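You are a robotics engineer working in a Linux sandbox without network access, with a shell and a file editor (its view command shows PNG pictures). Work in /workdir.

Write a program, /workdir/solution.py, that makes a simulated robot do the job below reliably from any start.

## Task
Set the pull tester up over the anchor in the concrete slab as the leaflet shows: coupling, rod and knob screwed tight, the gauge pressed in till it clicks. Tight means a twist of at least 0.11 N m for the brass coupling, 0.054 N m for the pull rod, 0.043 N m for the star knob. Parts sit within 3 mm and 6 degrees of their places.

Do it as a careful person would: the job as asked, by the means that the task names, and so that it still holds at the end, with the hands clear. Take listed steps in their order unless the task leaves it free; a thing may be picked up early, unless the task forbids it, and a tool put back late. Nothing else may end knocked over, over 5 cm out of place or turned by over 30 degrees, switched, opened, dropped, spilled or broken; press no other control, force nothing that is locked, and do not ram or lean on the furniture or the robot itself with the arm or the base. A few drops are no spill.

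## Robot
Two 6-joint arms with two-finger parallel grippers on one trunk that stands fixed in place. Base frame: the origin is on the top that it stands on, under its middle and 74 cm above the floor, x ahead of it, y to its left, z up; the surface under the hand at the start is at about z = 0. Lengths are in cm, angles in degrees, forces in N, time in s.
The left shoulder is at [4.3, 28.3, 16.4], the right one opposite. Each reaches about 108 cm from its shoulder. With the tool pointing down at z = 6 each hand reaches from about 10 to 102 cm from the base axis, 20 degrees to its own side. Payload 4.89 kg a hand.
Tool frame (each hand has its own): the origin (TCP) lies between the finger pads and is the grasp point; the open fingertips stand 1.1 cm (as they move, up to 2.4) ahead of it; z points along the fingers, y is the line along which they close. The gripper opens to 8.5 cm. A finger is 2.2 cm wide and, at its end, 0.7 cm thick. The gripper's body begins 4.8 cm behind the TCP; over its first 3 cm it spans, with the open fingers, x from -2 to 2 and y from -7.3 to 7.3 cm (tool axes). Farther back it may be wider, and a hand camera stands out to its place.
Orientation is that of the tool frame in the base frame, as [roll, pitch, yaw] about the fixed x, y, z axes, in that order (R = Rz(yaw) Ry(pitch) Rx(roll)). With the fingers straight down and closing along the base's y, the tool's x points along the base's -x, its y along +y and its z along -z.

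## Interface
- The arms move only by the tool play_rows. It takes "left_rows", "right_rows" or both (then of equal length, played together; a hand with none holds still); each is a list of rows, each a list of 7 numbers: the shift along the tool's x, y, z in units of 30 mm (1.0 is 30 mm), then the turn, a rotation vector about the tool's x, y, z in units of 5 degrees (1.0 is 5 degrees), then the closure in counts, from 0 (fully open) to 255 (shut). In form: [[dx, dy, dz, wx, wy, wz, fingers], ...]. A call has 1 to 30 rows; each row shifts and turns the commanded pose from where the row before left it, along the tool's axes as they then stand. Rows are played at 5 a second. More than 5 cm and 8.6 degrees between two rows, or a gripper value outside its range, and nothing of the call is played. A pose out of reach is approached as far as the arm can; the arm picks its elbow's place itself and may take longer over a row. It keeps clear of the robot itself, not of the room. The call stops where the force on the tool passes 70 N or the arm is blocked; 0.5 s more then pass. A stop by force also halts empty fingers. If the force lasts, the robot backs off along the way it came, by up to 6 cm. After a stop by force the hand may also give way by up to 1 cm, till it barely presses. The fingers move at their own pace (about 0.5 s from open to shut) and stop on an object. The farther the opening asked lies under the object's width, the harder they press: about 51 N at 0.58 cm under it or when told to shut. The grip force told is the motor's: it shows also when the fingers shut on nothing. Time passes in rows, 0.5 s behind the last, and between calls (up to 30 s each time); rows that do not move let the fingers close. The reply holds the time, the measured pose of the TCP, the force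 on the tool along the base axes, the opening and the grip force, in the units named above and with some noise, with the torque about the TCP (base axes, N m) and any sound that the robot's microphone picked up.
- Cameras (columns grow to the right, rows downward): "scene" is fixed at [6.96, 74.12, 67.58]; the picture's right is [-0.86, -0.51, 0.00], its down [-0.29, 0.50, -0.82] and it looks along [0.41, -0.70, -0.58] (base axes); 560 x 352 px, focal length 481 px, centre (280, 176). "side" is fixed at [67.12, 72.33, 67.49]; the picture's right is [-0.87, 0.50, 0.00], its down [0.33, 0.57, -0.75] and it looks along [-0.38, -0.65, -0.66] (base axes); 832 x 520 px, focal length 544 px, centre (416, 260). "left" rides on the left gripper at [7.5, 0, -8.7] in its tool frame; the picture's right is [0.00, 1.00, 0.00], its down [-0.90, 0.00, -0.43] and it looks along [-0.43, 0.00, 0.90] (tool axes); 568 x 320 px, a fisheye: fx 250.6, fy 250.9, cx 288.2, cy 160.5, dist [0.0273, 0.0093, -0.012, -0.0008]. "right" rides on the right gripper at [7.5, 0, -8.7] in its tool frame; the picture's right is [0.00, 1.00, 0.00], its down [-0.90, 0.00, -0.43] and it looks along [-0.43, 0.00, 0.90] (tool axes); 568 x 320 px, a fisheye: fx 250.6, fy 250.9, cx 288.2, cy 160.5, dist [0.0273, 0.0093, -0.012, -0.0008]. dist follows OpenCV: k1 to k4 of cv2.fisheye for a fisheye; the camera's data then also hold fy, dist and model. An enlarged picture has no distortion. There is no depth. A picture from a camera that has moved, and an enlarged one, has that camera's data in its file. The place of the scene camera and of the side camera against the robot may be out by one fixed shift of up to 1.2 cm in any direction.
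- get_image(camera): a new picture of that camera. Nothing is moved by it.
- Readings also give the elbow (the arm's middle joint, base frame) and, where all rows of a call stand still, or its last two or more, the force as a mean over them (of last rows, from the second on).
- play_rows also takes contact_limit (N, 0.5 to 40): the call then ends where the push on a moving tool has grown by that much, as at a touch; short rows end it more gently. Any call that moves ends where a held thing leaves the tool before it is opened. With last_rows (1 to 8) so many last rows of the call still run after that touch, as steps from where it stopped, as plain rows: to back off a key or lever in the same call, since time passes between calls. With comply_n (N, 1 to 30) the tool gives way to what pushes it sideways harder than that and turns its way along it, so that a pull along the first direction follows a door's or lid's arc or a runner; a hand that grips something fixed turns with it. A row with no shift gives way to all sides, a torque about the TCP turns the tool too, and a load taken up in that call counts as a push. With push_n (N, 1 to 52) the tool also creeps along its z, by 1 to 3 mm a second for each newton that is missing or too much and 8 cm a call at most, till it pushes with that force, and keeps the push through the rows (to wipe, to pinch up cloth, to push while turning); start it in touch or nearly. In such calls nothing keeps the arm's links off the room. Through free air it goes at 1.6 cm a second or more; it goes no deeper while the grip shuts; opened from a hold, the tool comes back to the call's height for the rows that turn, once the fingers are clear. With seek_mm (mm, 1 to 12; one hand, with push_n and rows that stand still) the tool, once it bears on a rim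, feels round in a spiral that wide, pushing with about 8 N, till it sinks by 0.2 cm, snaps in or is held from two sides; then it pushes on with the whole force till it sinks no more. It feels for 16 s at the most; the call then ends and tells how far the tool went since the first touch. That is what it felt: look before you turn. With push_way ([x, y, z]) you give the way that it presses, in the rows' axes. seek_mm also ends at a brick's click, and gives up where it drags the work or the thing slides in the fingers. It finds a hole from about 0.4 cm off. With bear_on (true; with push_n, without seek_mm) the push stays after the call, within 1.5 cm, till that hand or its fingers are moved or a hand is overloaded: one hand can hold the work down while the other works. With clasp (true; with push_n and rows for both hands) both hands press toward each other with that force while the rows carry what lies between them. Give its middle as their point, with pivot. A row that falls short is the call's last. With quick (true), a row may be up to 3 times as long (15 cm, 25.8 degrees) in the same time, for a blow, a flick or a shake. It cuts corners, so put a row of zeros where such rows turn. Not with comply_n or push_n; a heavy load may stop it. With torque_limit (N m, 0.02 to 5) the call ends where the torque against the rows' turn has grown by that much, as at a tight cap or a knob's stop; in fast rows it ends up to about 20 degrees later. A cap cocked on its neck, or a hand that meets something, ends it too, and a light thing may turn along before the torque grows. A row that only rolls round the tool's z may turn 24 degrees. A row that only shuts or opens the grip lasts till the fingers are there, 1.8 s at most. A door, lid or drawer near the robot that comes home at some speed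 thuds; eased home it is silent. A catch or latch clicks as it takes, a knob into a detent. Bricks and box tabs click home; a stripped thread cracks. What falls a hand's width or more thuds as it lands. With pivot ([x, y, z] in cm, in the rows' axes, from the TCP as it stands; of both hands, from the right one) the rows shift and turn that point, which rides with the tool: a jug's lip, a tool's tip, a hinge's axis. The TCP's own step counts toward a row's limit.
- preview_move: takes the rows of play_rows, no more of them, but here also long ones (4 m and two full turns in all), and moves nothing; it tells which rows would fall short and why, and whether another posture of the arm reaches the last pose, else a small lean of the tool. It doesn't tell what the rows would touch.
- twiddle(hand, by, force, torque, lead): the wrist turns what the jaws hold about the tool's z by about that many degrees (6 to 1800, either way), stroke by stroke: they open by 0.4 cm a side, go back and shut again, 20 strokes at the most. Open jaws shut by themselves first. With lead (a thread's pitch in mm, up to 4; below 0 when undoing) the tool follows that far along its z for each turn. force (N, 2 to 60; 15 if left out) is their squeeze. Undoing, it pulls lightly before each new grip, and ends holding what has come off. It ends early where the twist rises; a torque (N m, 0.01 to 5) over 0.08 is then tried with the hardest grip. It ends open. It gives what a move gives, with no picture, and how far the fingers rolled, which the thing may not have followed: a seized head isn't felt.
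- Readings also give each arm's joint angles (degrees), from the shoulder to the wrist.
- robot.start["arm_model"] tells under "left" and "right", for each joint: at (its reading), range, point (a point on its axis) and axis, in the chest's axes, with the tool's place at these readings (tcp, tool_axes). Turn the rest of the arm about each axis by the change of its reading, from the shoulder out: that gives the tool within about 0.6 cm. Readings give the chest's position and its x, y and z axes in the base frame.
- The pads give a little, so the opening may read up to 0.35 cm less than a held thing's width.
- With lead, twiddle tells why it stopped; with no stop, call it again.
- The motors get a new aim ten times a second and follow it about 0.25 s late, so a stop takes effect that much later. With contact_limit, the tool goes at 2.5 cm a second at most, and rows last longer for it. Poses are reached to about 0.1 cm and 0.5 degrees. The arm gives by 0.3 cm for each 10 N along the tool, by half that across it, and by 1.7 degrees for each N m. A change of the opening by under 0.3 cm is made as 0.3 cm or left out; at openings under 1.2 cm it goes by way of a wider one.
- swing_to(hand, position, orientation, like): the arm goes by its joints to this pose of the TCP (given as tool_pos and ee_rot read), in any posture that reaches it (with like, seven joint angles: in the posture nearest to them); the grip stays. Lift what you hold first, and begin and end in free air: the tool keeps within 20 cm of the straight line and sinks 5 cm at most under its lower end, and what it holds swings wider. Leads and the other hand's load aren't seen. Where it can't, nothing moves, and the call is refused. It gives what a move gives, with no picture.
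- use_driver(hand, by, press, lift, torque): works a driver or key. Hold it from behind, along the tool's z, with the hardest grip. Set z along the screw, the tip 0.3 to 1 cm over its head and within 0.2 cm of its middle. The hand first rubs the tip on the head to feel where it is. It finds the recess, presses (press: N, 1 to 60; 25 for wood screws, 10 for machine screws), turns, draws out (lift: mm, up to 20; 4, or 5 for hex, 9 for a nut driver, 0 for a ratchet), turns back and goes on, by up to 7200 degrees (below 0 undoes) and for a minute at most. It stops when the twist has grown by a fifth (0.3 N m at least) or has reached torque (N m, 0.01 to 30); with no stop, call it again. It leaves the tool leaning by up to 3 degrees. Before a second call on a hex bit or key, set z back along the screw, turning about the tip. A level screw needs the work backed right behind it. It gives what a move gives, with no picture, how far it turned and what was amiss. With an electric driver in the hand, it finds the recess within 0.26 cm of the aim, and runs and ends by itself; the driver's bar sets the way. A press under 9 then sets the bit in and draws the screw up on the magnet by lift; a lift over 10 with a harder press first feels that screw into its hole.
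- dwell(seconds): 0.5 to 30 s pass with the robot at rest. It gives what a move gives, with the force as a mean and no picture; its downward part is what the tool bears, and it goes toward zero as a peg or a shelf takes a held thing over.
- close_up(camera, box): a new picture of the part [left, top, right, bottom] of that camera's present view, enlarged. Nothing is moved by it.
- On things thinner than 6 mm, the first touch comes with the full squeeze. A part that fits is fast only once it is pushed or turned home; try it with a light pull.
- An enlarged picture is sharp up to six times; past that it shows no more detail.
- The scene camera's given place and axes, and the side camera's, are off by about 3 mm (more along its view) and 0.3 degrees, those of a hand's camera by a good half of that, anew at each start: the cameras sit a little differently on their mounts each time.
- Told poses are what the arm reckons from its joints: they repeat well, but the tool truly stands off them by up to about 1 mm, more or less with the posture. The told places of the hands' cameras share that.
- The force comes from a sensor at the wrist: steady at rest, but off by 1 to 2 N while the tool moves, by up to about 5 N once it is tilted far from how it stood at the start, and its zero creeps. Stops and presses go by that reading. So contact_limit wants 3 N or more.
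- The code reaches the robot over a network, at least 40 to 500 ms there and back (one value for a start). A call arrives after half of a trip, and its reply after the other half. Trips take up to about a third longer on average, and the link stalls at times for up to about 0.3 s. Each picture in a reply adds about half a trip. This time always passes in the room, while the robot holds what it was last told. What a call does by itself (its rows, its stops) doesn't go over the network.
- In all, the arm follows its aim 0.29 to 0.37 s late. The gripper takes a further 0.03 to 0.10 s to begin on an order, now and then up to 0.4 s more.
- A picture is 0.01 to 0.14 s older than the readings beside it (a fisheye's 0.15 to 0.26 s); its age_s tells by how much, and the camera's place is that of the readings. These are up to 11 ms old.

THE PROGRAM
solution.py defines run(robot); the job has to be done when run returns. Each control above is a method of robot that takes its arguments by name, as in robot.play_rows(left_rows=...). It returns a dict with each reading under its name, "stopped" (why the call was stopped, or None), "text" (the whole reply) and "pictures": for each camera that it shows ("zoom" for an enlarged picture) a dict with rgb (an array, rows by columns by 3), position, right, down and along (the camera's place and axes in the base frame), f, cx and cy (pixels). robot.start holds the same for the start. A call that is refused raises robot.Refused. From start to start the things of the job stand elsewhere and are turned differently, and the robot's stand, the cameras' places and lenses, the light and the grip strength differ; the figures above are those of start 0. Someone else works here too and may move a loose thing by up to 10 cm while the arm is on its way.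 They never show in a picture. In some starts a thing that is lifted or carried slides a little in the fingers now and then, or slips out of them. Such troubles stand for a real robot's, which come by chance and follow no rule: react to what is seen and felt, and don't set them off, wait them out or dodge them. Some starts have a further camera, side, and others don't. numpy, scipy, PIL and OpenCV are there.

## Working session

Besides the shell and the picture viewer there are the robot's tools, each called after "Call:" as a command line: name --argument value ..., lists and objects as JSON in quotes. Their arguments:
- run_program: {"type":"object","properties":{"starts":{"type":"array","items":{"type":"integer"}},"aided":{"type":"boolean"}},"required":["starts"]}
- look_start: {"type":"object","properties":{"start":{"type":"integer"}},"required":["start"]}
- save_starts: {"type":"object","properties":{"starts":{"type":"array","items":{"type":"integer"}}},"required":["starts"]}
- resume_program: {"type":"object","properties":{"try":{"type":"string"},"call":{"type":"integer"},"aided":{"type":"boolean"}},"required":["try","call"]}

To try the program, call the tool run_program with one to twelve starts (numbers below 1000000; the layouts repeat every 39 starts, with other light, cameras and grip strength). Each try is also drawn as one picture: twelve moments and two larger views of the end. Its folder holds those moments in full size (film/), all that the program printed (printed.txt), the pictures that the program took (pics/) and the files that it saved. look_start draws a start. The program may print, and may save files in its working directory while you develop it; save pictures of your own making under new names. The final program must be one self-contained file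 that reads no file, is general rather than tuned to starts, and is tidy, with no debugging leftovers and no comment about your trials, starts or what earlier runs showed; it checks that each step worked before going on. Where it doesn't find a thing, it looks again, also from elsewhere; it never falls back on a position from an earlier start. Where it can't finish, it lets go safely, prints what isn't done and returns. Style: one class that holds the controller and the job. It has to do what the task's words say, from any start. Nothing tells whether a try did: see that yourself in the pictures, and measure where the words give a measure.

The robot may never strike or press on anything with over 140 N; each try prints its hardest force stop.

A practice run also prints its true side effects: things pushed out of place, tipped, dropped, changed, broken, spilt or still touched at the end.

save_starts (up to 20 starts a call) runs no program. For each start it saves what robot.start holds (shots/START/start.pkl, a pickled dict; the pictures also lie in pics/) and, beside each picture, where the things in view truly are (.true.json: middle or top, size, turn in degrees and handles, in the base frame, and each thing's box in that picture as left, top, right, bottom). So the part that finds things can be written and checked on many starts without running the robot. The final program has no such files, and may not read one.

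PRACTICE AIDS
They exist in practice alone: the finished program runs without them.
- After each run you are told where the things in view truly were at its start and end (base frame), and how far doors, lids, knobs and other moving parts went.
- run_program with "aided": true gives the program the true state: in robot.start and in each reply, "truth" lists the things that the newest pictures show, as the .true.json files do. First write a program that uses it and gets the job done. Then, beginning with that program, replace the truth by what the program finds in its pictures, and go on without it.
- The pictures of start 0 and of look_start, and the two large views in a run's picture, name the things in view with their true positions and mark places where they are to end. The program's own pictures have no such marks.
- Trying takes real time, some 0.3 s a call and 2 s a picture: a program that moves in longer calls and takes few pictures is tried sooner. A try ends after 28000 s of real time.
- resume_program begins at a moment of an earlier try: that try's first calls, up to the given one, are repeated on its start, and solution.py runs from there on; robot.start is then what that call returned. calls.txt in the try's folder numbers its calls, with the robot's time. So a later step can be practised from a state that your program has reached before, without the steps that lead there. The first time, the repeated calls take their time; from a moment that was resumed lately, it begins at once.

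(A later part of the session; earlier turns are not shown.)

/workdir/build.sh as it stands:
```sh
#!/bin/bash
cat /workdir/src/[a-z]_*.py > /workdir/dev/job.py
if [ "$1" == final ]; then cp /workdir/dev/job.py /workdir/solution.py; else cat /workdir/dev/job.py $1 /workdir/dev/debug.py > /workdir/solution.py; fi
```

Call:
run_program --starts '[32,34,31,517]'

```text
start 32: the program ran to its end; ended at 1174 s after 402 calls; force stops 0; side effects: none; picture: runs/041_start32/film.png
truly, at the start (base frame, cm): tester leg middle [42.2, 14.1, 3.2], turned -1.0 degrees; tester leg middle [43.0, 9.7, 3.2], turned 95.0 degrees; tester leg middle [33.7, 44.2, 3.2], turned -26.0 degrees; tester bridge middle [25.1, 21.6, 2.5], turned 150.0 degrees; load cell middle [44.5, -6.3, 1.4], turned -16.0 degrees; thrust bearing middle [23.2, -15.7, 2.0], turned -49.0 degrees; hardened washer middle [30.2, -31.4, 2.5], turned -85.0 degrees; brass coupling middle [20.4, -34.7, 3.1], turned 99.0 degrees; pull rod middle [36.0, -16.7, 7.1], turned -85.0 degrees; star knob middle [13.8, -14.2, 1.6], turned -78.0 degrees; force gauge middle [11.4, -29.7, 2.0], turned -120.0 degrees; pull tester leaflet middle [56.6, 33.0, 13.3], turned -90.0 degrees; leg and bridge holder middle [33.3, 29.2, 1.5], turned -85.0 degrees; gauge holder middle [28.9, -24.9, 1.4], turned -85.0 degrees
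truly, at the end (base frame, cm): tester leg middle [24.3, 10.2, 10.2], turned -30.0 degrees; tester leg middle [32.4, 5.5, 10.2], turned 94.0 degrees; tester leg middle [24.3, 0.8, 10.2], turned -128.0 degrees; tester bridge middle [26.3, 4.3, 13.5], turned 150.0 degrees; load cell middle [27.1, 2.9, 16.0], turned -89.0 degrees; thrust bearing middle [27.0, 5.5, 18.0], turned -37.0 degrees; hardened washer middle [27.0, 5.4, 18.7], turned -23.0 degrees; brass coupling middle [27.0, 5.5, 8.5], turned -3.0 degrees; pull rod middle [27.0, 5.5, 14.5], turned 124.0 degrees; star knob middle [27.0, 5.5, 20.4], turned 120.0 degrees; force gauge middle [27.2, -1.2, 17.7], turned -109.0 degrees; gauge holder middle [28.9, -24.9, 1.4], turned -85.0 degrees
The pull tester is set up.

start 34: the program ran to its end; ended at 1267 s after 438 calls; force stops 0; side effects: none; picture: runs/041_start34/film.png
truly, at the start (base frame, cm): tester leg middle [40.6, -2.5, 3.2], turned -167.0 degrees; tester leg middle [39.2, 33.9, 3.2], turned -84.0 degrees; tester leg middle [49.1, -2.3, 3.2], turned -124.0 degrees; tester bridge middle [12.0, 22.2, 2.5], turned -110.0 degrees; load cell middle [22.3, -19.9, 2.0], turned -68.0 degrees; thrust bearing middle [12.9, -5.2, 0.6], turned 89.0 degrees; hardened washer middle [28.3, -37.6, 2.5], turned -90.0 degrees; brass coupling middle [32.7, -43.5, 1.7], turned 0.0 degrees; pull rod middle [35.3, -23.4, 7.1], turned -90.0 degrees; star knob middle [13.1, -12.9, 1.6], turned -58.0 degrees; force gauge middle [40.6, -39.8, 2.0], turned -94.0 degrees; gauge holder middle [27.5, -31.0, 1.4], turned -90.0 degrees
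truly, at the end (base frame, cm): tester leg middle [32.4, -4.5, 10.2], turned -160.0 degrees; tester leg middle [24.3, 0.2, 10.2], turned -141.0 degrees; tester leg middle [24.3, -9.1, 10.2], turned -109.0 degrees; tester bridge middle [28.4, -4.5, 13.5], turned -90.0 degrees; load cell middle [27.0, -7.1, 16.0], turned -90.0 degrees; thrust bearing middle [26.9, -4.5, 18.0], turned 120.0 degrees; hardened washer middle [26.9, -4.5, 18.7], turned -23.0 degrees; brass coupling middle [27.0, -4.5, 8.5], turned -52.0 degrees; pull rod middle [27.0, -4.5, 14.5], turned 124.0 degrees; star knob middle [27.0, -4.5, 20.4], turned 150.0 degrees; force gauge middle [27.0, -11.1, 17.7], turned -129.0 degrees; gauge holder middle [27.5, -31.0, 1.4], turned -90.0 degrees; leg and bridge holder middle [17.0, 21.9, 1.5], turned -121.0 degrees
Trying again: the gauge is no longer where it was.
The pull tester is set up.

start 31: the program ran to its end; ended at 1401 s after 479 calls; force stops 0; side effects: none; picture: runs/041_start31/film.png
truly, at the start (base frame, cm): tester leg middle [42.1, 48.1, 3.2], turned -6.0 degrees; tester leg middle [43.9, -5.2, 3.2], turned -35.0 degrees; tester leg middle [47.2, 20.6, 3.2], turned -164.0 degrees; tester bridge middle [31.4, 28.9, 2.5], turned -32.0 degrees; load cell middle [21.7, -35.2, 1.4], turned 124.0 degrees; thrust bearing middle [47.0, 11.3, 0.6], turned -14.0 degrees; hardened washer middle [31.7, -27.5, 2.5], turned -89.0 degrees; brass coupling middle [49.1, -8.4, 1.7], turned -33.0 degrees; pull rod middle [38.4, -13.1, 7.1], turned -89.0 degrees; star knob middle [16.4, -2.4, 1.6], turned -162.0 degrees; force gauge middle [50.1, -22.2, 2.0], turned 8.0 degrees; pull tester leaflet middle [61.8,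 34.3, 13.3], turned -91.0 degrees; gauge holder middle [30.7, -20.9, 1.4], turned -89.0 degrees; leg and bridge holder middle [33.1, 35.2, 1.5], turned -89.0 degrees
truly, at the end (base frame, cm): tester leg middle [29.3, 5.8, 10.2], turned -112.0 degrees; tester leg middle [37.4, 10.5, 10.2], turned -33.0 degrees; tester leg middle [29.3, 15.2, 10.2], turned -178.0 degrees; tester bridge middle [33.4, 10.5, 13.5], turned -90.0 degrees; load cell middle [32.0, 8.0, 16.0], turned -89.0 degrees; thrust bearing middle [32.0, 10.5, 18.0], turned -14.0 degrees; hardened washer middle [32.0, 10.5, 18.7], turned 24.0 degrees; brass coupling middle [32.0, 10.5, 8.5], turned 163.0 degrees; pull rod middle [32.0, 10.5, 14.5], turned 115.0 degrees; star knob middle [32.0, 10.5, 20.4], turned 13.0 degrees; force gauge middle [32.1, 3.9, 17.7], turned -5.0 degrees; gauge holder middle [30.7, -20.9, 1.4], turned -89.0 degrees; leg and bridge holder middle [33.1, 35.1, 1.5], turned -89.0 degrees; pull tester leaflet middle [61.8, 34.3, 13.3], turned -91.0 degrees
Trying again: the fingers missed the cell.
Trying again: the washer slipped out of the fingers.
The pull tester is set up.

start 517: the program ran to its end; ended at 1870 s after 540 calls; force stops 0; side effects: none; picture: runs/041_start517/film.png
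truly, at the start (base frame, cm): tester leg middle [24.7, 14.0, 3.2], turned -30.0 degrees; tester leg middle [35.8, 38.4, 3.2], turned 106.0 degrees; tester leg middle [34.4, 32.8, 3.2], turned -175.0 degrees; tester bridge middle [7.2, 20.1, 1.8], turned 49.0 degrees; load cell middle [26.8, -43.7, 2.8], turned -73.0 degrees; thrust bearing middle [38.0, -7.5, 0.6], turned -75.0 degrees; hardened washer middle [34.4, -34.9, 2.5], turned -67.0 degrees; brass coupling middle [26.7, -15.2, 1.4], turned -179.0 degrees; pull rod middle [35.2, -19.1, 7.1], turned -67.0 degrees; star knob middle [7.4, -18.9, 1.6], turned -84.0 degrees; force gauge middle [8.4, -7.8, 2.0], turned 12.0 degrees; pull tester leaflet middle [49.4, 22.3, 13.3], turned -92.0 degrees; gauge holder middle [31.0, -29.2, 1.4], turned -67.0 degrees; leg and bridge holder middle [21.1, 25.7, 1.5], turned -95.0 degrees
truly, at the end (base frame, cm): tester leg middle [27.4, 0.5, 10.2], turned -40.0 degrees; tester leg middle [19.3, -4.2, 10.2], turned 11.0 degrees; tester leg middle [19.3, 5.2, 10.2], turned 135.0 degrees; tester bridge middle [21.3, 1.7, 13.5], turned 30.0 degrees; load cell middle [22.0, -2.0, 16.0], turned -89.0 degrees; thrust bearing middle [22.0, 0.6, 18.0], turned -54.0 degrees; hardened washer middle [22.0, 0.5, 18.7], turned -21.0 degrees; brass coupling middle [22.0, 0.5, 8.5], turned -23.0 degrees; pull rod middle [22.0, 0.5, 14.5], turned 147.0 degrees; star knob middle [22.0, 0.5, 20.4], turned 87.0 degrees; force gauge middle [22.1, -6.1, 17.7], turned -79.0 degrees; gauge holder middle [31.0, -29.2, 1.4], turned -67.0 degrees; pull tester leaflet middle [49.4, 22.3, 13.3], turned -92.0 degrees; leg and bridge holder middle [21.1, 25.7, 1.5], turned -95.0 degrees
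Trying again: the knob did not come up.
The pull tester is set up.
```

```bash
cd /workdir && ./build.sh final && python dev/lint.py -v; python -m py_compile solution.py && cp solution.py dev/final_v3.py; diff dev/final_v2.py solution.py | grep -c '^[<>]'; grep -n "open(\|pickle\|truth\|debug" solution.py; python - <<'E'
import random,glob
used={int(p.split('start')[1]) for p in glob.glob('runs/*_start*')}|{int(p.split('/')[1]) for p in glob.glob('shots/*') if p.split('/')[1].isdigit()}
random.seed(); out={}
while len(out)<12:
    n=random.randrange(1000,1000000)
    if n not in used: out.setdefault(n%39,n)
print(list(out.values()),list(out))
E
```

```text
unused method __init__
unused def run
2077 lines; long: 0
18
[551582, 520271, 484395, 116824, 224537, 896518, 464477, 772677, 781264, 257163, 782261, 842276] [5, 11, 15, 19, 14, 25, 26, 9, 16, 36, 38, 32]
```

Call:
run_program --starts '[551582,520271,484395,116824,224537,896518,464477,772677,781264,257163,782261,842276]'

```text
start 551582: the program ran to its end; ended at 1280 s after 437 calls; force stops 0; side effects: none; picture: runs/042_start551582/film.png
truly, at the start (base frame, cm): tester leg middle [44.8, -0.6, 3.2], turned 43.0 degrees; tester leg middle [32.7, 19.4, 1.1], turned 139.0 degrees; tester leg middle [41.5, 12.7, 3.2], turned -99.0 degrees; tester bridge middle [19.0, 31.9, 2.5], turned 85.0 degrees; load cell middle [28.5, -36.6, 1.4], turned -7.0 degrees; thrust bearing middle [16.5, -25.6, 2.0], turned 49.0 degrees; hardened washer middle [23.7, -25.4, 2.5], turned -99.0 degrees; brass coupling middle [38.6, -0.4, 1.7], turned -25.0 degrees; pull rod middle [32.9, -12.5, 7.1], turned -99.0 degrees; star knob middle [14.7, -12.8, 3.0], turned -45.0 degrees; force gauge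 middle [24.3, -16.1, 3.4], turned 29.0 degrees; pull tester leaflet middle [54.6, 37.0, 13.3], turned -92.0 degrees; gauge holder middle [24.0, -18.8, 1.4], turned -99.0 degrees
truly, at the end (base frame, cm): tester leg middle [24.3, 0.8, 10.2], turned 48.0 degrees; tester leg middle [32.4, 5.5, 10.2], turned -103.0 degrees; tester leg middle [24.3, 10.2, 10.2], turned -71.0 degrees; tester bridge middle [26.4, 6.7, 13.5], turned 30.0 degrees; load cell middle [27.0, 3.0, 16.0], turned -89.0 degrees; thrust bearing middle [27.0, 5.5, 18.0], turned 80.0 degrees; hardened washer middle [27.0, 5.5, 18.7], turned -87.0 degrees; brass coupling middle [27.0, 5.5, 8.5], turned 131.0 degrees; pull rod middle [27.0, 5.5, 14.5], turned 102.0 degrees; star knob middle [27.0, 5.5, 20.4], turned 117.0 degrees; force gauge middle [27.1, -1.1, 17.7], turned 32.0 degrees; gauge holder middle [24.0, -18.8, 1.4], turned -99.0 degrees
The pull tester is set up.

start 520271: the program ran to its end; ended at 1382 s after 428 calls; force stops 0; side effects: none; picture: runs/042_start520271/film.png
truly, at the start (base frame, cm): tester leg middle [46.8, 22.2, 3.2], turned 97.0 degrees; tester leg middle [46.0, 11.9, 3.2], turned -128.0 degrees; tester leg middle [46.4, 17.6, 3.2], turned 22.0 degrees; tester bridge middle [22.1, 37.5, 2.3], turned -9.0 degrees; load cell middle [17.6, 15.2, 1.4], turned -58.0 degrees; thrust bearing middle [27.1, -31.3, 0.6], turned -138.0 degrees; hardened washer middle [32.5, -21.0, 2.5], turned -89.0 degrees; brass coupling middle [27.2, -16.2, 3.1], turned 37.0 degrees; pull rod middle [39.2, -6.6, 7.1], turned -89.0 degrees; star knob middle [48.4, -13.9, 1.6], turned 131.0 degrees; force gauge middle [45.8, -31.3, 2.0], turned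 -139.0 degrees; pull tester leaflet middle [60.6, 29.6, 13.3], turned -86.0 degrees; gauge holder middle [31.5, -14.4, 1.4], turned -89.0 degrees; leg and bridge holder middle [33.3, 37.1, 1.5], turned -104.0 degrees
truly, at the end (base frame, cm): tester leg middle [29.3, 5.8, 10.2], turned 27.0 degrees; tester leg middle [29.3, 15.2, 10.2], turned -138.0 degrees; tester leg middle [37.4, 10.5, 10.2], turned 15.0 degrees; tester bridge middle [31.4, 11.6, 13.5], turned 30.0 degrees; load cell middle [32.0, 8.0, 16.0], turned -90.0 degrees; thrust bearing middle [32.0, 10.5, 18.0], turned -108.0 degrees; hardened washer middle [32.0, 10.6, 18.7], turned -80.0 degrees; brass coupling middle [32.0, 10.5, 8.5], turned -113.0 degrees; pull rod middle [32.0, 10.5, 14.5], turned 105.0 degrees; star knob middle [32.0, 10.5, 20.4], turned -30.0 degrees; force gauge middle [32.0, 4.0, 17.8], turned 43.0 degrees; gauge holder middle [31.5, -14.4, 1.4], turned -89.0 degrees; leg and bridge holder middle [33.3, 37.1, 1.5], turned -104.0 degrees; pull tester leaflet middle [60.6, 29.6, 13.3], turned -86.0 degrees
The pull tester is set up.

start 484395: the program ran to its end; ended at 1244 s after 424 calls; force stops 0; side effects: none; picture: runs/042_start484395/film.png
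truly, at the start (base frame, cm): tester leg middle [45.8, 12.9, 3.2], turned -175.0 degrees; tester leg middle [41.5, 33.6, 3.2], turned -114.0 degrees; tester leg middle [48.0, 31.9, 3.2], turned 88.0 degrees; tester bridge middle [28.2, 11.0, 2.2], turned -103.0 degrees; load cell middle [15.7, -25.5, 2.0], turned 56.0 degrees; thrust bearing middle [31.6, -17.1, 0.9], turned -99.0 degrees; hardened washer middle [27.5, -38.0, 2.5], turned -93.0 degrees; brass coupling middle [33.7, -46.8, 1.7], turned 57.0 degrees; pull rod middle [35.2, -24.2, 7.1], turned -93.0 degrees; star knob middle [24.8, -30.2, 3.0], turned -64.0 degrees; force gauge middle [48.5, -36.6, 2.0], turned 149.0 degrees; pull tester leaflet middle [61.8, 18.8, 13.3], turned -91.0 degrees; leg and bridge holder middle [30.3, 20.1, 1.5], turned -92.0 degrees
truly, at the end (base frame, cm): tester leg middle [29.3, -9.2, 10.2], turned 123.0 degrees; tester leg middle [29.3, 0.2, 10.2], turned -168.0 degrees; tester leg middle [37.4, -4.5, 10.2], turned 35.0 degrees; tester bridge middle [33.4, -4.5, 13.5], turned -90.0 degrees; load cell middle [31.9, -7.1, 16.0], turned -90.0 degrees; thrust bearing middle [31.9, -4.5, 18.0], turned 32.0 degrees; hardened washer middle [32.0, -4.5, 18.7], turned -23.0 degrees; brass coupling middle [32.0, -4.5, 8.5], turned -51.0 degrees; pull rod middle [32.0, -4.5, 14.5], turned 125.0 degrees; star knob middle [32.0, -4.5, 20.4], turned 120.0 degrees; force gauge middle [32.0, -11.2, 17.8], turned -141.0 degrees; gauge holder middle [27.0, -31.4, 1.4], turned -93.0 degrees; pull tester leaflet middle [61.8, 18.8, 13.3], turned -91.0 degrees; leg and bridge holder middle [30.3, 20.1, 1.5], turned -92.0 degrees
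The pull tester is set up.

start 116824: the program ran to its end; ended at 1368 s after 425 calls; force stops 0; side effects: none; picture: runs/042_start116824/film.png
truly, at the start (base frame, cm): tester leg middle [39.9, 24.2, 3.2], turned 159.0 degrees; tester leg middle [42.8, 35.1, 3.2], turned -80.0 degrees; tester leg middle [53.9, 7.8, 3.2], turned 42.0 degrees; tester bridge middle [12.8, 22.4, 1.8], turned -171.0 degrees; load cell middle [21.6, -25.0, 2.0], turned 0.0 degrees; thrust bearing middle [23.3, -38.7, 0.6], turned -155.0 degrees; hardened washer middle [33.8, -29.4, 2.5], turned -91.0 degrees; brass coupling middle [18.8, -13.2, 1.7], turned 80.0 degrees; pull rod middle [41.2, -15.3, 7.1], turned -91.0 degrees; star knob middle [45.6, -28.0, 1.9], turned 81.0 degrees; force gauge middle [49.8, -5.7, 2.0], turned 112.0 degrees; pull tester leaflet middle [61.4, 32.8, 13.3], turned -91.0 degrees; gauge holder middle [33.2, -22.8, 1.4], turned -91.0 degrees
truly, at the end (base frame, cm): tester leg middle [37.4, 5.5, 10.2], turned 142.0 degrees; tester leg middle [29.3, 0.8, 10.2], turned -159.0 degrees; tester leg middle [29.3, 10.2, 10.2], turned 2.0 degrees; tester bridge middle [33.3, 5.5, 13.5], turned -90.0 degrees; load cell middle [32.0, 2.9, 16.0], turned -91.0 degrees; thrust bearing middle [32.0, 5.4, 18.0], turned -114.0 degrees; hardened washer middle [32.0, 5.4, 18.7], turned -49.0 degrees; brass coupling middle [32.0, 5.5, 8.5], turned -60.0 degrees; pull rod middle [32.0, 5.5, 14.5], turned 118.0 degrees; star knob middle [32.0, 5.5, 20.4], turned -32.0 degrees; force gauge middle [32.0, -1.1, 17.7], turned 147.0 degrees; gauge holder middle [33.2, -22.8, 1.4], turned -91.0 degrees
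Trying again: the coupling is no longer where it was.
The pull tester is set up.

start 224537: the program ran to its end; ended at 1351 s after 476 calls; force stops 0; side effects: none; picture: runs/042_start224537/film.png
truly, at the start (base frame, cm): tester leg middle [41.7, 45.4, 3.2], turned -135.0 degrees; tester leg middle [18.0, 13.6, 3.2], turned -29.0 degrees; tester leg middle [51.8, 1.7, 3.2], turned -12.0 degrees; tester bridge middle [31.1, 34.4, 2.5], turned -133.0 degrees; load cell middle [16.0, -17.4, 1.4], turned -180.0 degrees; thrust bearing middle [50.3, -34.7, 0.6], turned 19.0 degrees; hardened washer middle [33.3, -27.6, 2.5], turned -90.0 degrees; brass coupling middle [39.7, -7.5, 1.5], turned 73.0 degrees; pull rod middle [40.3, -13.4, 7.1], turned -90.0 degrees; star knob middle [47.1, -26.2, 1.6], turned 82.0 degrees; force gauge middle [46.7, -18.3, 2.0], turned 73.0 degrees; pull tester leaflet middle [59.3, 29.3, 13.3], turned -94.0 degrees; leg and bridge holder middle [35.2, 29.9, 1.5], turned -104.0 degrees; gauge holder middle [32.5, -21.0, 1.4], turned -90.0 degrees
truly, at the end (base frame, cm): tester leg middle [29.3, 10.2, 10.2], turned 175.0 degrees; tester leg middle [37.4, 5.5, 10.2], turned -43.0 degrees; tester leg middle [29.3, 0.8, 10.2], turned -43.0 degrees; tester bridge middle [31.4, 4.3, 13.5], turned 150.0 degrees; load cell middle [32.0, 3.0, 16.0], turned -89.0 degrees; thrust bearing middle [32.0, 5.5, 18.0], turned 90.0 degrees; hardened washer middle [32.0, 5.5, 18.7], turned -40.0 degrees; brass coupling middle [32.0, 5.5, 8.5], turned -1.0 degrees; pull rod middle [32.0, 5.5, 14.5], turned 115.0 degrees; star knob middle [32.0, 5.5, 20.4], turned -94.0 degrees; force gauge middle [32.1, -1.1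, 17.7], turned 115.0 degrees; leg and bridge holder middle [35.2, 29.9, 1.5], turned -104.0 degrees; gauge holder middle [32.5, -21.0, 1.4], turned -90.0 degrees; pull tester leaflet middle [59.3, 29.3, 13.3], turned -94.0 degrees
Trying again: the fingers missed the bearing.
The pull tester is set up.

start 896518: the program ran to its end; ended at 1397 s after 419 calls; force stops 0; side effects: none; picture: runs/042_start896518/film.png
truly, at the start (base frame, cm): tester leg middle [41.5, 13.7, 3.2], turned 132.0 degrees; tester leg middle [37.5, 46.6, 3.2], turned 61.0 degrees; tester leg middle [18.0, 24.8, 3.2], turned -151.0 degrees; tester bridge middle [30.9, 36.8, 2.5], turned -85.0 degrees; load cell middle [11.2, -21.2, 1.4], turned 103.0 degrees; thrust bearing middle [19.3, -7.3, 0.6], turned -47.0 degrees; hardened washer middle [36.8, -20.5, 2.5], turned -84.0 degrees; brass coupling middle [22.4, -30.3, 1.7], turned -149.0 degrees; pull rod middle [42.2, -5.6, 7.1], turned -84.0 degrees; star knob middle [49.6, -23.5, 1.6], turned -122.0 degrees; force gauge middle [12.3, -1.2, 2.0], turned 172.0 degrees; pull tester leaflet middle [56.9, 34.9, 13.3], turned -90.0 degrees; leg and bridge holder middle [32.6, 33.4, 1.5], turned -97.0 degrees; gauge holder middle [35.3, -14.1, 1.4], turned -84.0 degrees
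truly, at the end (base frame, cm): tester leg middle [24.3, 15.2, 10.2], turned 118.0 degrees; tester leg middle [24.3, 5.8, 10.2], turned -41.0 degrees; tester leg middle [32.4, 10.5, 10.2], turned -170.0 degrees; tester bridge middle [28.3, 10.5, 13.5], turned -90.0 degrees; load cell middle [27.0, 8.0, 16.0], turned -89.0 degrees; thrust bearing middle [27.0, 10.6, 18.0], turned -32.0 degrees; hardened washer middle [27.0, 10.5, 18.7], turned -35.0 degrees; brass coupling middle [27.0, 10.5, 8.5], turned 70.0 degrees; pull rod middle [27.0, 10.5, 14.5], turned 111.0 degrees; star knob middle [27.0, 10.5, 20.4], turned 105.0 degrees; force gauge middle [27.0, 3.9, 17.8], turned -154.0 degrees; leg and bridge holder middle [32.6, 33.4, 1.5], turned -97.0 degrees; gauge holder middle [35.3, -14.1, 1.4], turned -84.0 degrees; pull tester leaflet middle [56.9, 34.9, 13.3], turned -90.0 degrees
Trying again: the cell slipped out of the fingers.
The pull tester is set up.

start 464477: the program ran to its end; ended at 1314 s after 417 calls; force stops 0; side effects: none; picture: runs/042_start464477/film.png
truly, at the start (base frame, cm): tester leg middle [26.3, 49.0, 3.2], turned -79.0 degrees; tester leg middle [50.0, 4.7, 3.2], turned -133.0 degrees; tester leg middle [45.8, 29.5, 3.2], turned -78.0 degrees; tester bridge middle [42.1, 47.5, 1.1], turned -176.0 degrees; load cell middle [25.1, -13.3, 2.8], turned -87.0 degrees; thrust bearing middle [47.0, -0.3, 0.6], turned -24.0 degrees; hardened washer middle [33.3, -24.4, 2.5], turned -87.0 degrees; brass coupling middle [49.6, -11.1, 1.7], turned -163.0 degrees; pull rod middle [39.5, -9.8, 7.1], turned -87.0 degrees; star knob middle [22.9, -24.6, 3.0], turned 50.0 degrees; force gauge middle [16.2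, -5.4, 2.0], turned -128.0 degrees; pull tester leaflet middle [60.8, 37.6, 13.3], turned -92.0 degrees; gauge holder middle [32.1, -17.8, 1.4], turned -87.0 degrees; leg and bridge holder middle [32.5, 34.5, 1.5], turned -90.0 degrees
truly, at the end (base frame, cm): tester leg middle [29.3, 5.8, 10.2], turned 177.0 degrees; tester leg middle [29.3, 15.2, 10.2], turned -129.0 degrees; tester leg middle [37.4, 10.5, 10.2], turned -109.0 degrees; tester bridge middle [31.4, 9.3, 13.5], turned 150.0 degrees; load cell middle [32.1, 8.0, 16.0], turned -88.0 degrees; thrust bearing middle [31.9, 10.5, 18.0], turned -14.0 degrees; brass coupling middle [32.0, 10.5, 8.5], turned 22.0 degrees; pull rod middle [32.0, 10.5, 14.5], turned 103.0 degrees; star knob middle [32.0, 10.5, 20.4], turned -107.0 degrees; force gauge middle [32.2, 3.9, 17.7], turned -116.0 degrees; leg and bridge holder middle [32.5, 34.5, 1.5], turned -90.0 degrees; gauge holder middle [32.1, -17.8, 1.4], turned -87.0 degrees; pull tester leaflet middle [60.8, 37.6, 13.3], turned -92.0 degrees
The pull tester is set up.

start 772677: the program ran to its end; ended at 1372 s after 427 calls; force stops 0; side effects: none; picture: runs/042_start772677/film.png
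truly, at the start (base frame, cm): tester leg middle [45.2, 28.3, 3.2], turned 135.0 degrees; tester leg middle [37.6, 12.3, 3.2], turned 133.0 degrees; tester leg middle [48.7, 0.5, 3.2], turned 96.0 degrees; tester bridge middle [19.5, 14.1, 2.5], turned 109.0 degrees; load cell middle [20.4, -34.2, 2.8], turned -162.0 degrees; thrust bearing middle [16.7, -3.1, 0.6], turned -177.0 degrees; hardened washer middle [31.6, -40.0, 2.5], turned -84.0 degrees; brass coupling middle [49.8, -19.3, 1.7], turned 115.0 degrees; pull rod middle [37.0, -25.1, 7.1], turned -84.0 degrees; star knob middle [47.0, -12.7, 1.6], turned 172.0 degrees; force gauge middle [46.6, -36.2, 2.0], turned 17.0 degrees; pull tester leaflet middle [61.4, 21.5, 13.3], turned -90.0 degrees; gauge holder middle [30.1, -33.5, 1.4], turned -84.0 degrees; leg and bridge holder middle [21.0, 15.0, 1.5], turned -56.0 degrees
truly, at the end (base frame, cm): tester leg middle [37.4, -4.5, 10.2], turned 82.0 degrees; tester leg middle [29.3, -9.2, 10.2], turned 78.0 degrees; tester leg middle [29.3, 0.2, 10.2], turned 79.0 degrees; tester bridge middle [31.3, -5.7, 13.5], turned 150.0 degrees; load cell middle [32.0, -7.0, 16.0], turned -89.0 degrees; thrust bearing middle [32.0, -4.4, 18.0], turned -154.0 degrees; hardened washer middle [32.0, -4.5, 18.7], turned -22.0 degrees; brass coupling middle [32.0, -4.5, 8.5], turned -29.0 degrees; pull rod middle [32.0, -4.5, 14.5], turned 139.0 degrees; star knob middle [32.0, -4.5, 20.4], turned 28.0 degrees; force gauge middle [32.1, -11.0, 17.8], turned 87.0 degrees; leg and bridge holder middle [21.0, 15.0, 1.5], turned -56.0 degrees; gauge holder middle [30.1, -33.5, 1.4], turned -84.0 degrees; pull tester leaflet middle [61.4, 21.5, 13.3], turned -90.0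 degrees
Trying again: the bearing did not come up.
The pull tester is set up.

start 781264: the program ran to its end; ended at 1325 s after 419 calls; force stops 0; side effects: none; picture: runs/042_start781264/film.png
truly, at the start (base frame, cm): tester leg middle [46.6, 12.7, 3.2], turned 103.0 degrees; tester leg middle [46.5, 34.7, 3.2], turned 160.0 degrees; tester leg middle [52.1, 12.1, 3.2], turned 34.0 degrees; tester bridge middle [27.8, 26.9, 2.7], turned 34.0 degrees; load cell middle [29.8, -8.7, 2.0], turned -51.0 degrees; thrust bearing middle [38.1, -7.6, 2.0], turned 52.0 degrees; hardened washer middle [42.3, -24.6, 2.5], turned -88.0 degrees; brass coupling middle [47.5, -0.5, 1.7], turned 161.0 degrees; pull rod middle [48.8, -10.1, 7.1], turned -88.0 degrees; star knob middle [16.4, -20.7, 1.6], turned 13.0 degrees; force gauge middle [53.3, -23.3, 1.6], turned -43.0 degrees; pull tester leaflet middle [61.4, 36.5, 13.3], turned -90.0 degrees; gauge holder middle [41.3, -18.0, 1.4], turned -88.0 degrees; leg and bridge holder middle [27.7, 35.3, 1.5], turned -59.0 degrees
truly, at the end (base frame, cm): tester leg middle [37.4, 10.5, 10.2], turned 91.0 degrees; tester leg middle [29.3, 15.2, 10.2], turned 116.0 degrees; tester leg middle [29.3, 5.8, 10.2], turned -24.0 degrees; tester bridge middle [33.4, 10.5, 13.5], turned -90.0 degrees; load cell middle [32.1, 8.0, 16.0], turned -89.0 degrees; thrust bearing middle [32.0, 10.5, 18.0], turned 62.0 degrees; hardened washer middle [32.0, 10.5, 18.7], turned -45.0 degrees; brass coupling middle [32.0, 10.5, 8.5], turned -14.0 degrees; pull rod middle [32.0, 10.5, 14.5], turned 114.0 degrees; star knob middle [32.0, 10.5, 20.4], turned -165.0 degrees; force gauge middle [32.1, 4.0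, 17.7], turned 67.0 degrees; leg and bridge holder middle [27.7, 35.3, 1.5], turned -59.0 degrees; gauge holder middle [41.3, -18.0, 1.4], turned -88.0 degrees
Trying again: the bridge did not come up.
The pull tester is set up.

start 257163: the program ran to its end; ended at 1408 s after 445 calls; force stops 0; side effects: none; picture: runs/042_start257163/film.png
truly, at the start (base frame, cm): tester leg middle [38.8, 35.1, 3.2], turned 154.0 degrees; tester leg middle [46.7, -8.1, 3.2], turned -173.0 degrees; tester leg middle [44.3, -14.4, 3.2], turned 48.0 degrees; tester bridge middle [15.7, 14.2, 1.9], turned 113.0 degrees; load cell middle [34.5, -26.1, 2.8], turned -85.0 degrees; thrust bearing middle [33.4, -52.0, 0.6], turned 4.0 degrees; hardened washer middle [40.5, -41.8, 2.5], turned -105.0 degrees; brass coupling middle [36.0, -36.1, 3.1], turned 97.0 degrees; pull rod middle [50.9, -29.9, 7.1], turned -105.0 degrees; star knob middle [41.6, -49.7, 1.6], turned 62.0 degrees; force gauge middle [27.4, -38.2, 2.0], turned -168.0 degrees; pull tester leaflet middle [59.8, 23.0, 13.3], turned -97.0 degrees; leg and bridge holder middle [28.5, 18.8, 1.5], turned -81.0 degrees; gauge holder middle [41.4, -35.3, 1.4], turned -105.0 degrees
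truly, at the end (base frame, cm): tester leg middle [29.3, -9.2, 10.2], turned 63.0 degrees; tester leg middle [37.4, -4.5, 10.2], turned -167.0 degrees; tester leg middle [29.3, 0.2, 10.2], turned 67.0 degrees; tester bridge middle [31.4, -5.7, 13.5], turned 150.0 degrees; load cell middle [32.0, -7.1, 16.0], turned -89.0 degrees; thrust bearing middle [32.0, -4.5, 18.0], turned 100.0 degrees; hardened washer middle [32.0, -4.6, 18.7], turned -41.0 degrees; brass coupling middle [32.0, -4.5, 8.5], turned -28.0 degrees; pull rod middle [32.0, -4.5, 14.5], turned 125.0 degrees; star knob middle [32.0, -4.5, 20.4], turned 30.0 degrees; force gauge middle [32.1, -11.1, 17.7], turned -87.0 degrees; leg and bridge holder middle [28.5, 18.8, 1.5], turned -81.0 degrees; gauge holder middle [41.4, -35.3, 1.4], turned -105.0 degrees
Trying again: the leg did not come up.
The pull tester is set up.

start 782261: the program ran to its end; ended at 1167 s after 390 calls; force stops 0; side effects: none; picture: runs/042_start782261/film.png
truly, at the start (base frame, cm): tester leg middle [47.8, 26.7, 3.2], turned 139.0 degrees; tester leg middle [25.9, 16.0, 3.2], turned 133.0 degrees; tester leg middle [44.8, 15.7, 3.2], turned 56.0 degrees; tester bridge middle [25.9, 35.4, 2.5], turned 105.0 degrees; load cell middle [29.9, -9.5, 1.9], turned 164.0 degrees; thrust bearing middle [15.8, -4.2, 0.6], turned -2.0 degrees; hardened washer middle [35.4, -28.6, 2.5], turned -89.0 degrees; brass coupling middle [45.5, -5.6, 1.7], turned -15.0 degrees; pull rod middle [42.2, -14.3, 7.1], turned -89.0 degrees; star knob middle [26.3, -25.8, 3.0], turned -146.0 degrees; force gauge middle [49.9, -19.0, 2.0], turned 49.0 degrees; pull tester leaflet middle [61.0, 33.7, 13.3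], turned -89.0 degrees; gauge holder middle [34.5, -22.0, 1.4], turned -89.0 degrees; leg and bridge holder middle [30.7, 31.2, 1.5], turned -85.0 degrees
truly, at the end (base frame, cm): tester leg middle [29.3, 0.8, 10.2], turned 70.0 degrees; tester leg middle [29.3, 10.2, 10.2], turned -174.0 degrees; tester leg middle [37.4, 5.5, 10.2], turned 39.0 degrees; tester bridge middle [31.3, 6.7, 13.5], turned 30.0 degrees; load cell middle [32.0, 2.9, 16.0], turned -90.0 degrees; thrust bearing middle [32.0, 5.5, 18.0], turned 10.0 degrees; hardened washer middle [32.0, 5.4, 18.7], turned 39.0 degrees; brass coupling middle [32.0, 5.5, 8.5], turned 173.0 degrees; pull rod middle [32.0, 5.5, 14.5], turned 108.0 degrees; star knob middle [32.0, 5.5, 20.4], turned 29.0 degrees; force gauge middle [32.0, -1.2, 17.7], turned 86.0 degrees; gauge holder middle [34.5, -22.0, 1.4], turned -89.0 degrees; leg and bridge holder middle [30.7, 31.2, 1.5], turned -85.0 degrees
The pull tester is set up.

start 842276: the program ran to its end; ended at 1413 s after 454 calls; force stops 0; side effects: none; picture: runs/042_start842276/film.png
truly, at the start (base frame, cm): tester leg middle [42.2, 14.1, 3.2], turned -1.0 degrees; tester leg middle [43.0, 9.8, 3.2], turned 95.0 degrees; tester leg middle [33.7, 44.2, 3.2], turned -26.0 degrees; tester bridge middle [25.1, 21.6, 2.5], turned 150.0 degrees; load cell middle [44.5, -6.3, 1.4], turned -16.0 degrees; thrust bearing middle [23.2, -15.7, 2.0], turned -49.0 degrees; hardened washer middle [30.2, -31.4, 2.5], turned -85.0 degrees; brass coupling middle [20.4, -34.7, 3.1], turned 99.0 degrees; pull rod middle [36.0, -16.7, 7.1], turned -85.0 degrees; star knob middle [13.8, -14.2, 1.6], turned -78.0 degrees; force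 gauge middle [11.4, -29.7, 2.0], turned -120.0 degrees; pull tester leaflet middle [56.6, 33.0, 13.3], turned -90.0 degrees; leg and bridge holder middle [33.3, 29.3, 1.5], turned -85.0 degrees; gauge holder middle [28.9, -24.9, 1.4], turned -85.0 degrees
truly, at the end (base frame, cm): tester leg middle [24.3, 10.2, 10.2], turned 28.0 degrees; tester leg middle [32.4, 5.5, 10.2], turned 99.0 degrees; tester leg middle [24.3, 0.8, 10.2], turned -131.0 degrees; tester bridge middle [26.3, 4.4, 13.5], turned 150.0 degrees; load cell middle [27.0, 3.0, 16.0], turned -89.0 degrees; thrust bearing middle [27.0, 5.5, 18.0], turned 44.0 degrees; hardened washer middle [27.0, 5.4, 18.7], turned -32.0 degrees; brass coupling middle [27.0, 5.5, 8.5], turned -4.0 degrees; pull rod middle [27.0, 5.5, 14.5], turned 113.0 degrees; star knob middle [27.0, 5.5, 20.4], turned 118.0 degrees; force gauge middle [27.1, -1.1, 17.7], turned -114.0 degrees; gauge holder middle [28.9, -24.9, 1.4], turned -85.0 degrees
Trying again: the fingers missed the bearing.
Trying again: the bearing did not come up.
The pull tester is set up.
```

View /workdir/v/washer.png

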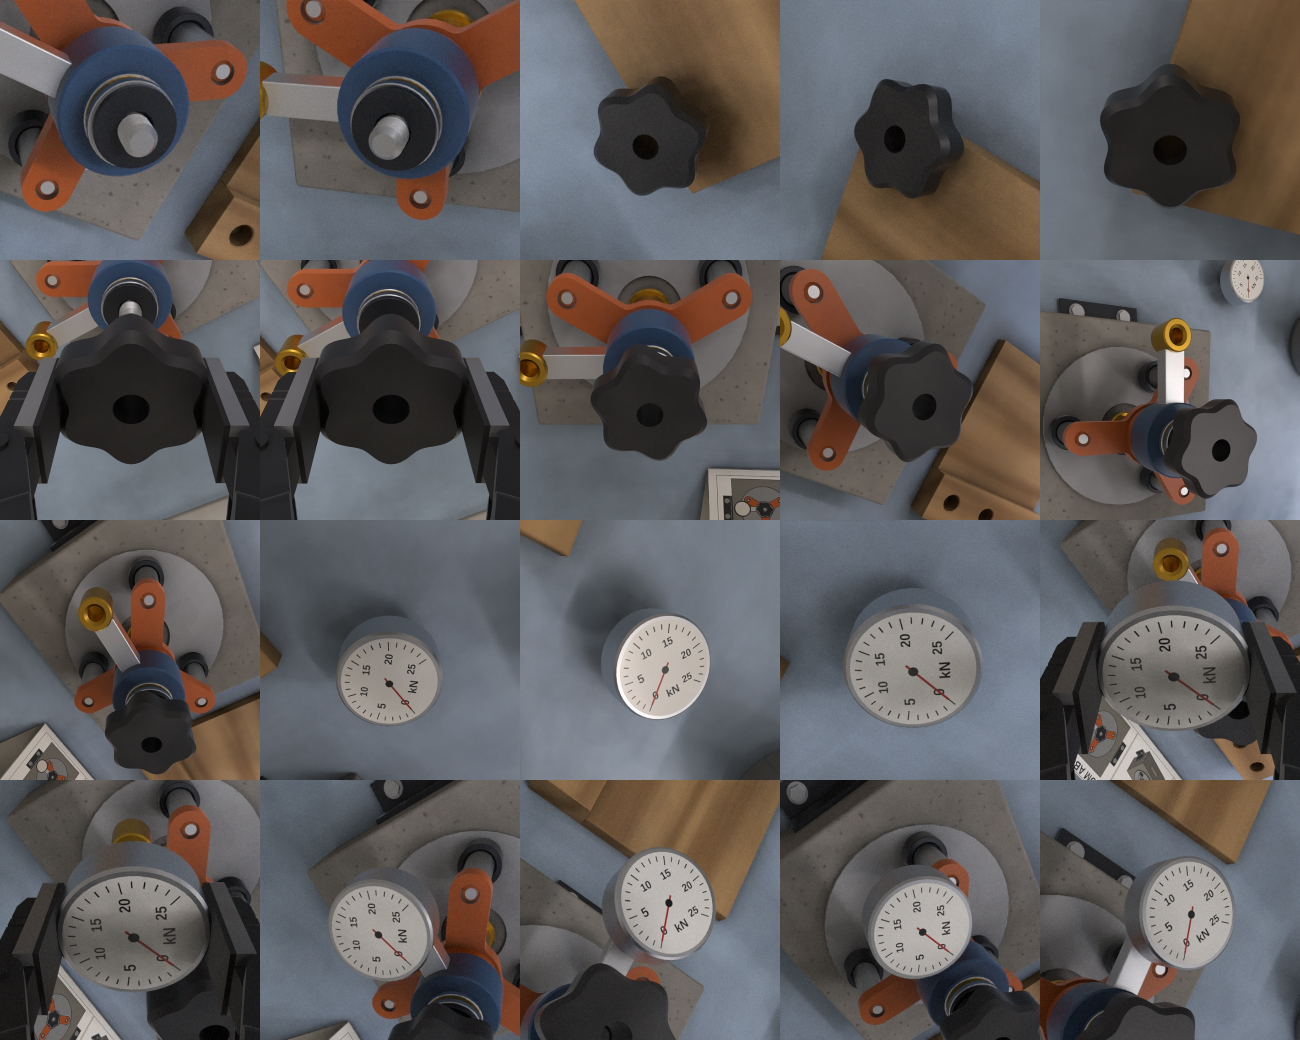

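View /workdir/v/ends.png

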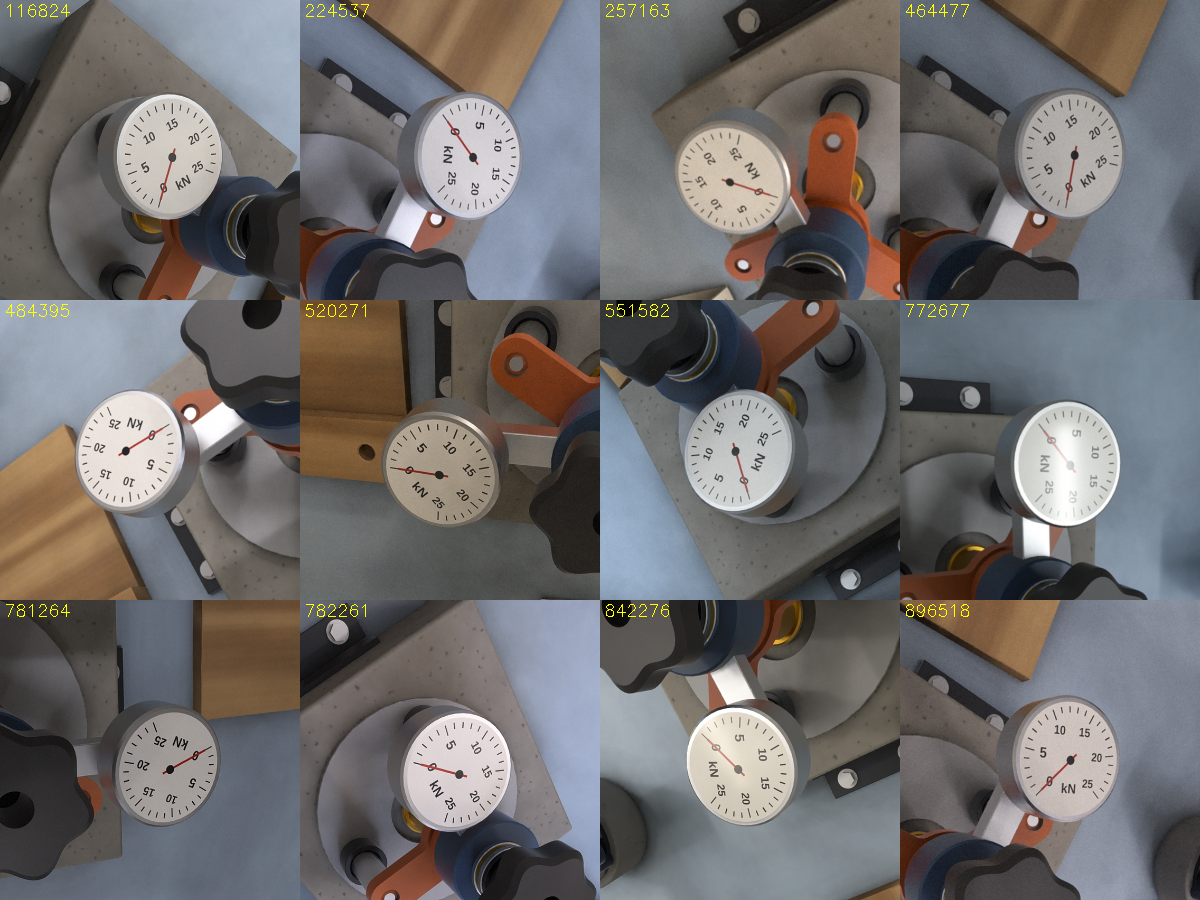

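View /workdir/runs/042_start896518/film.png

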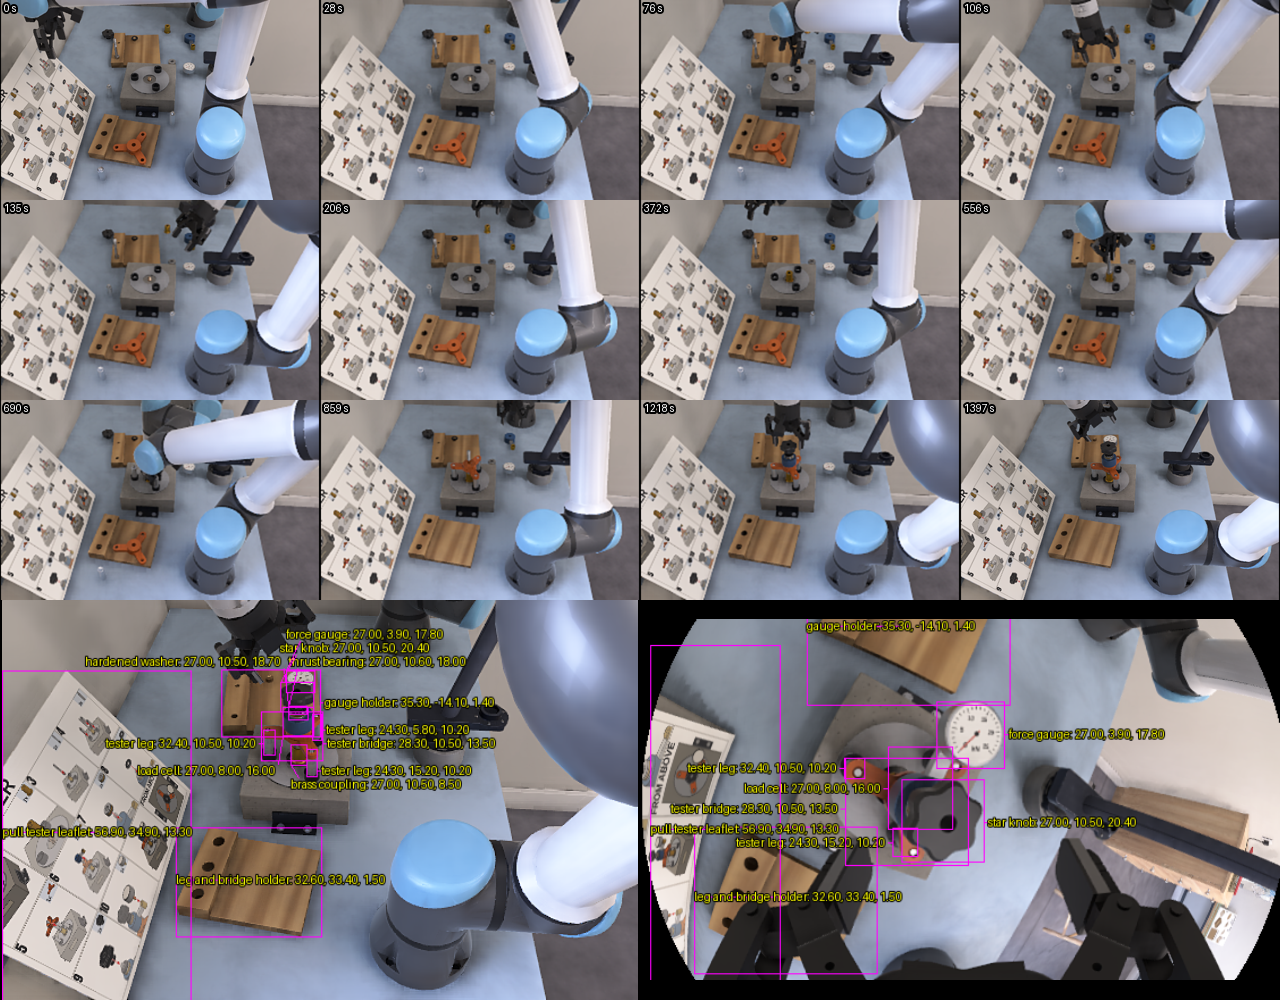

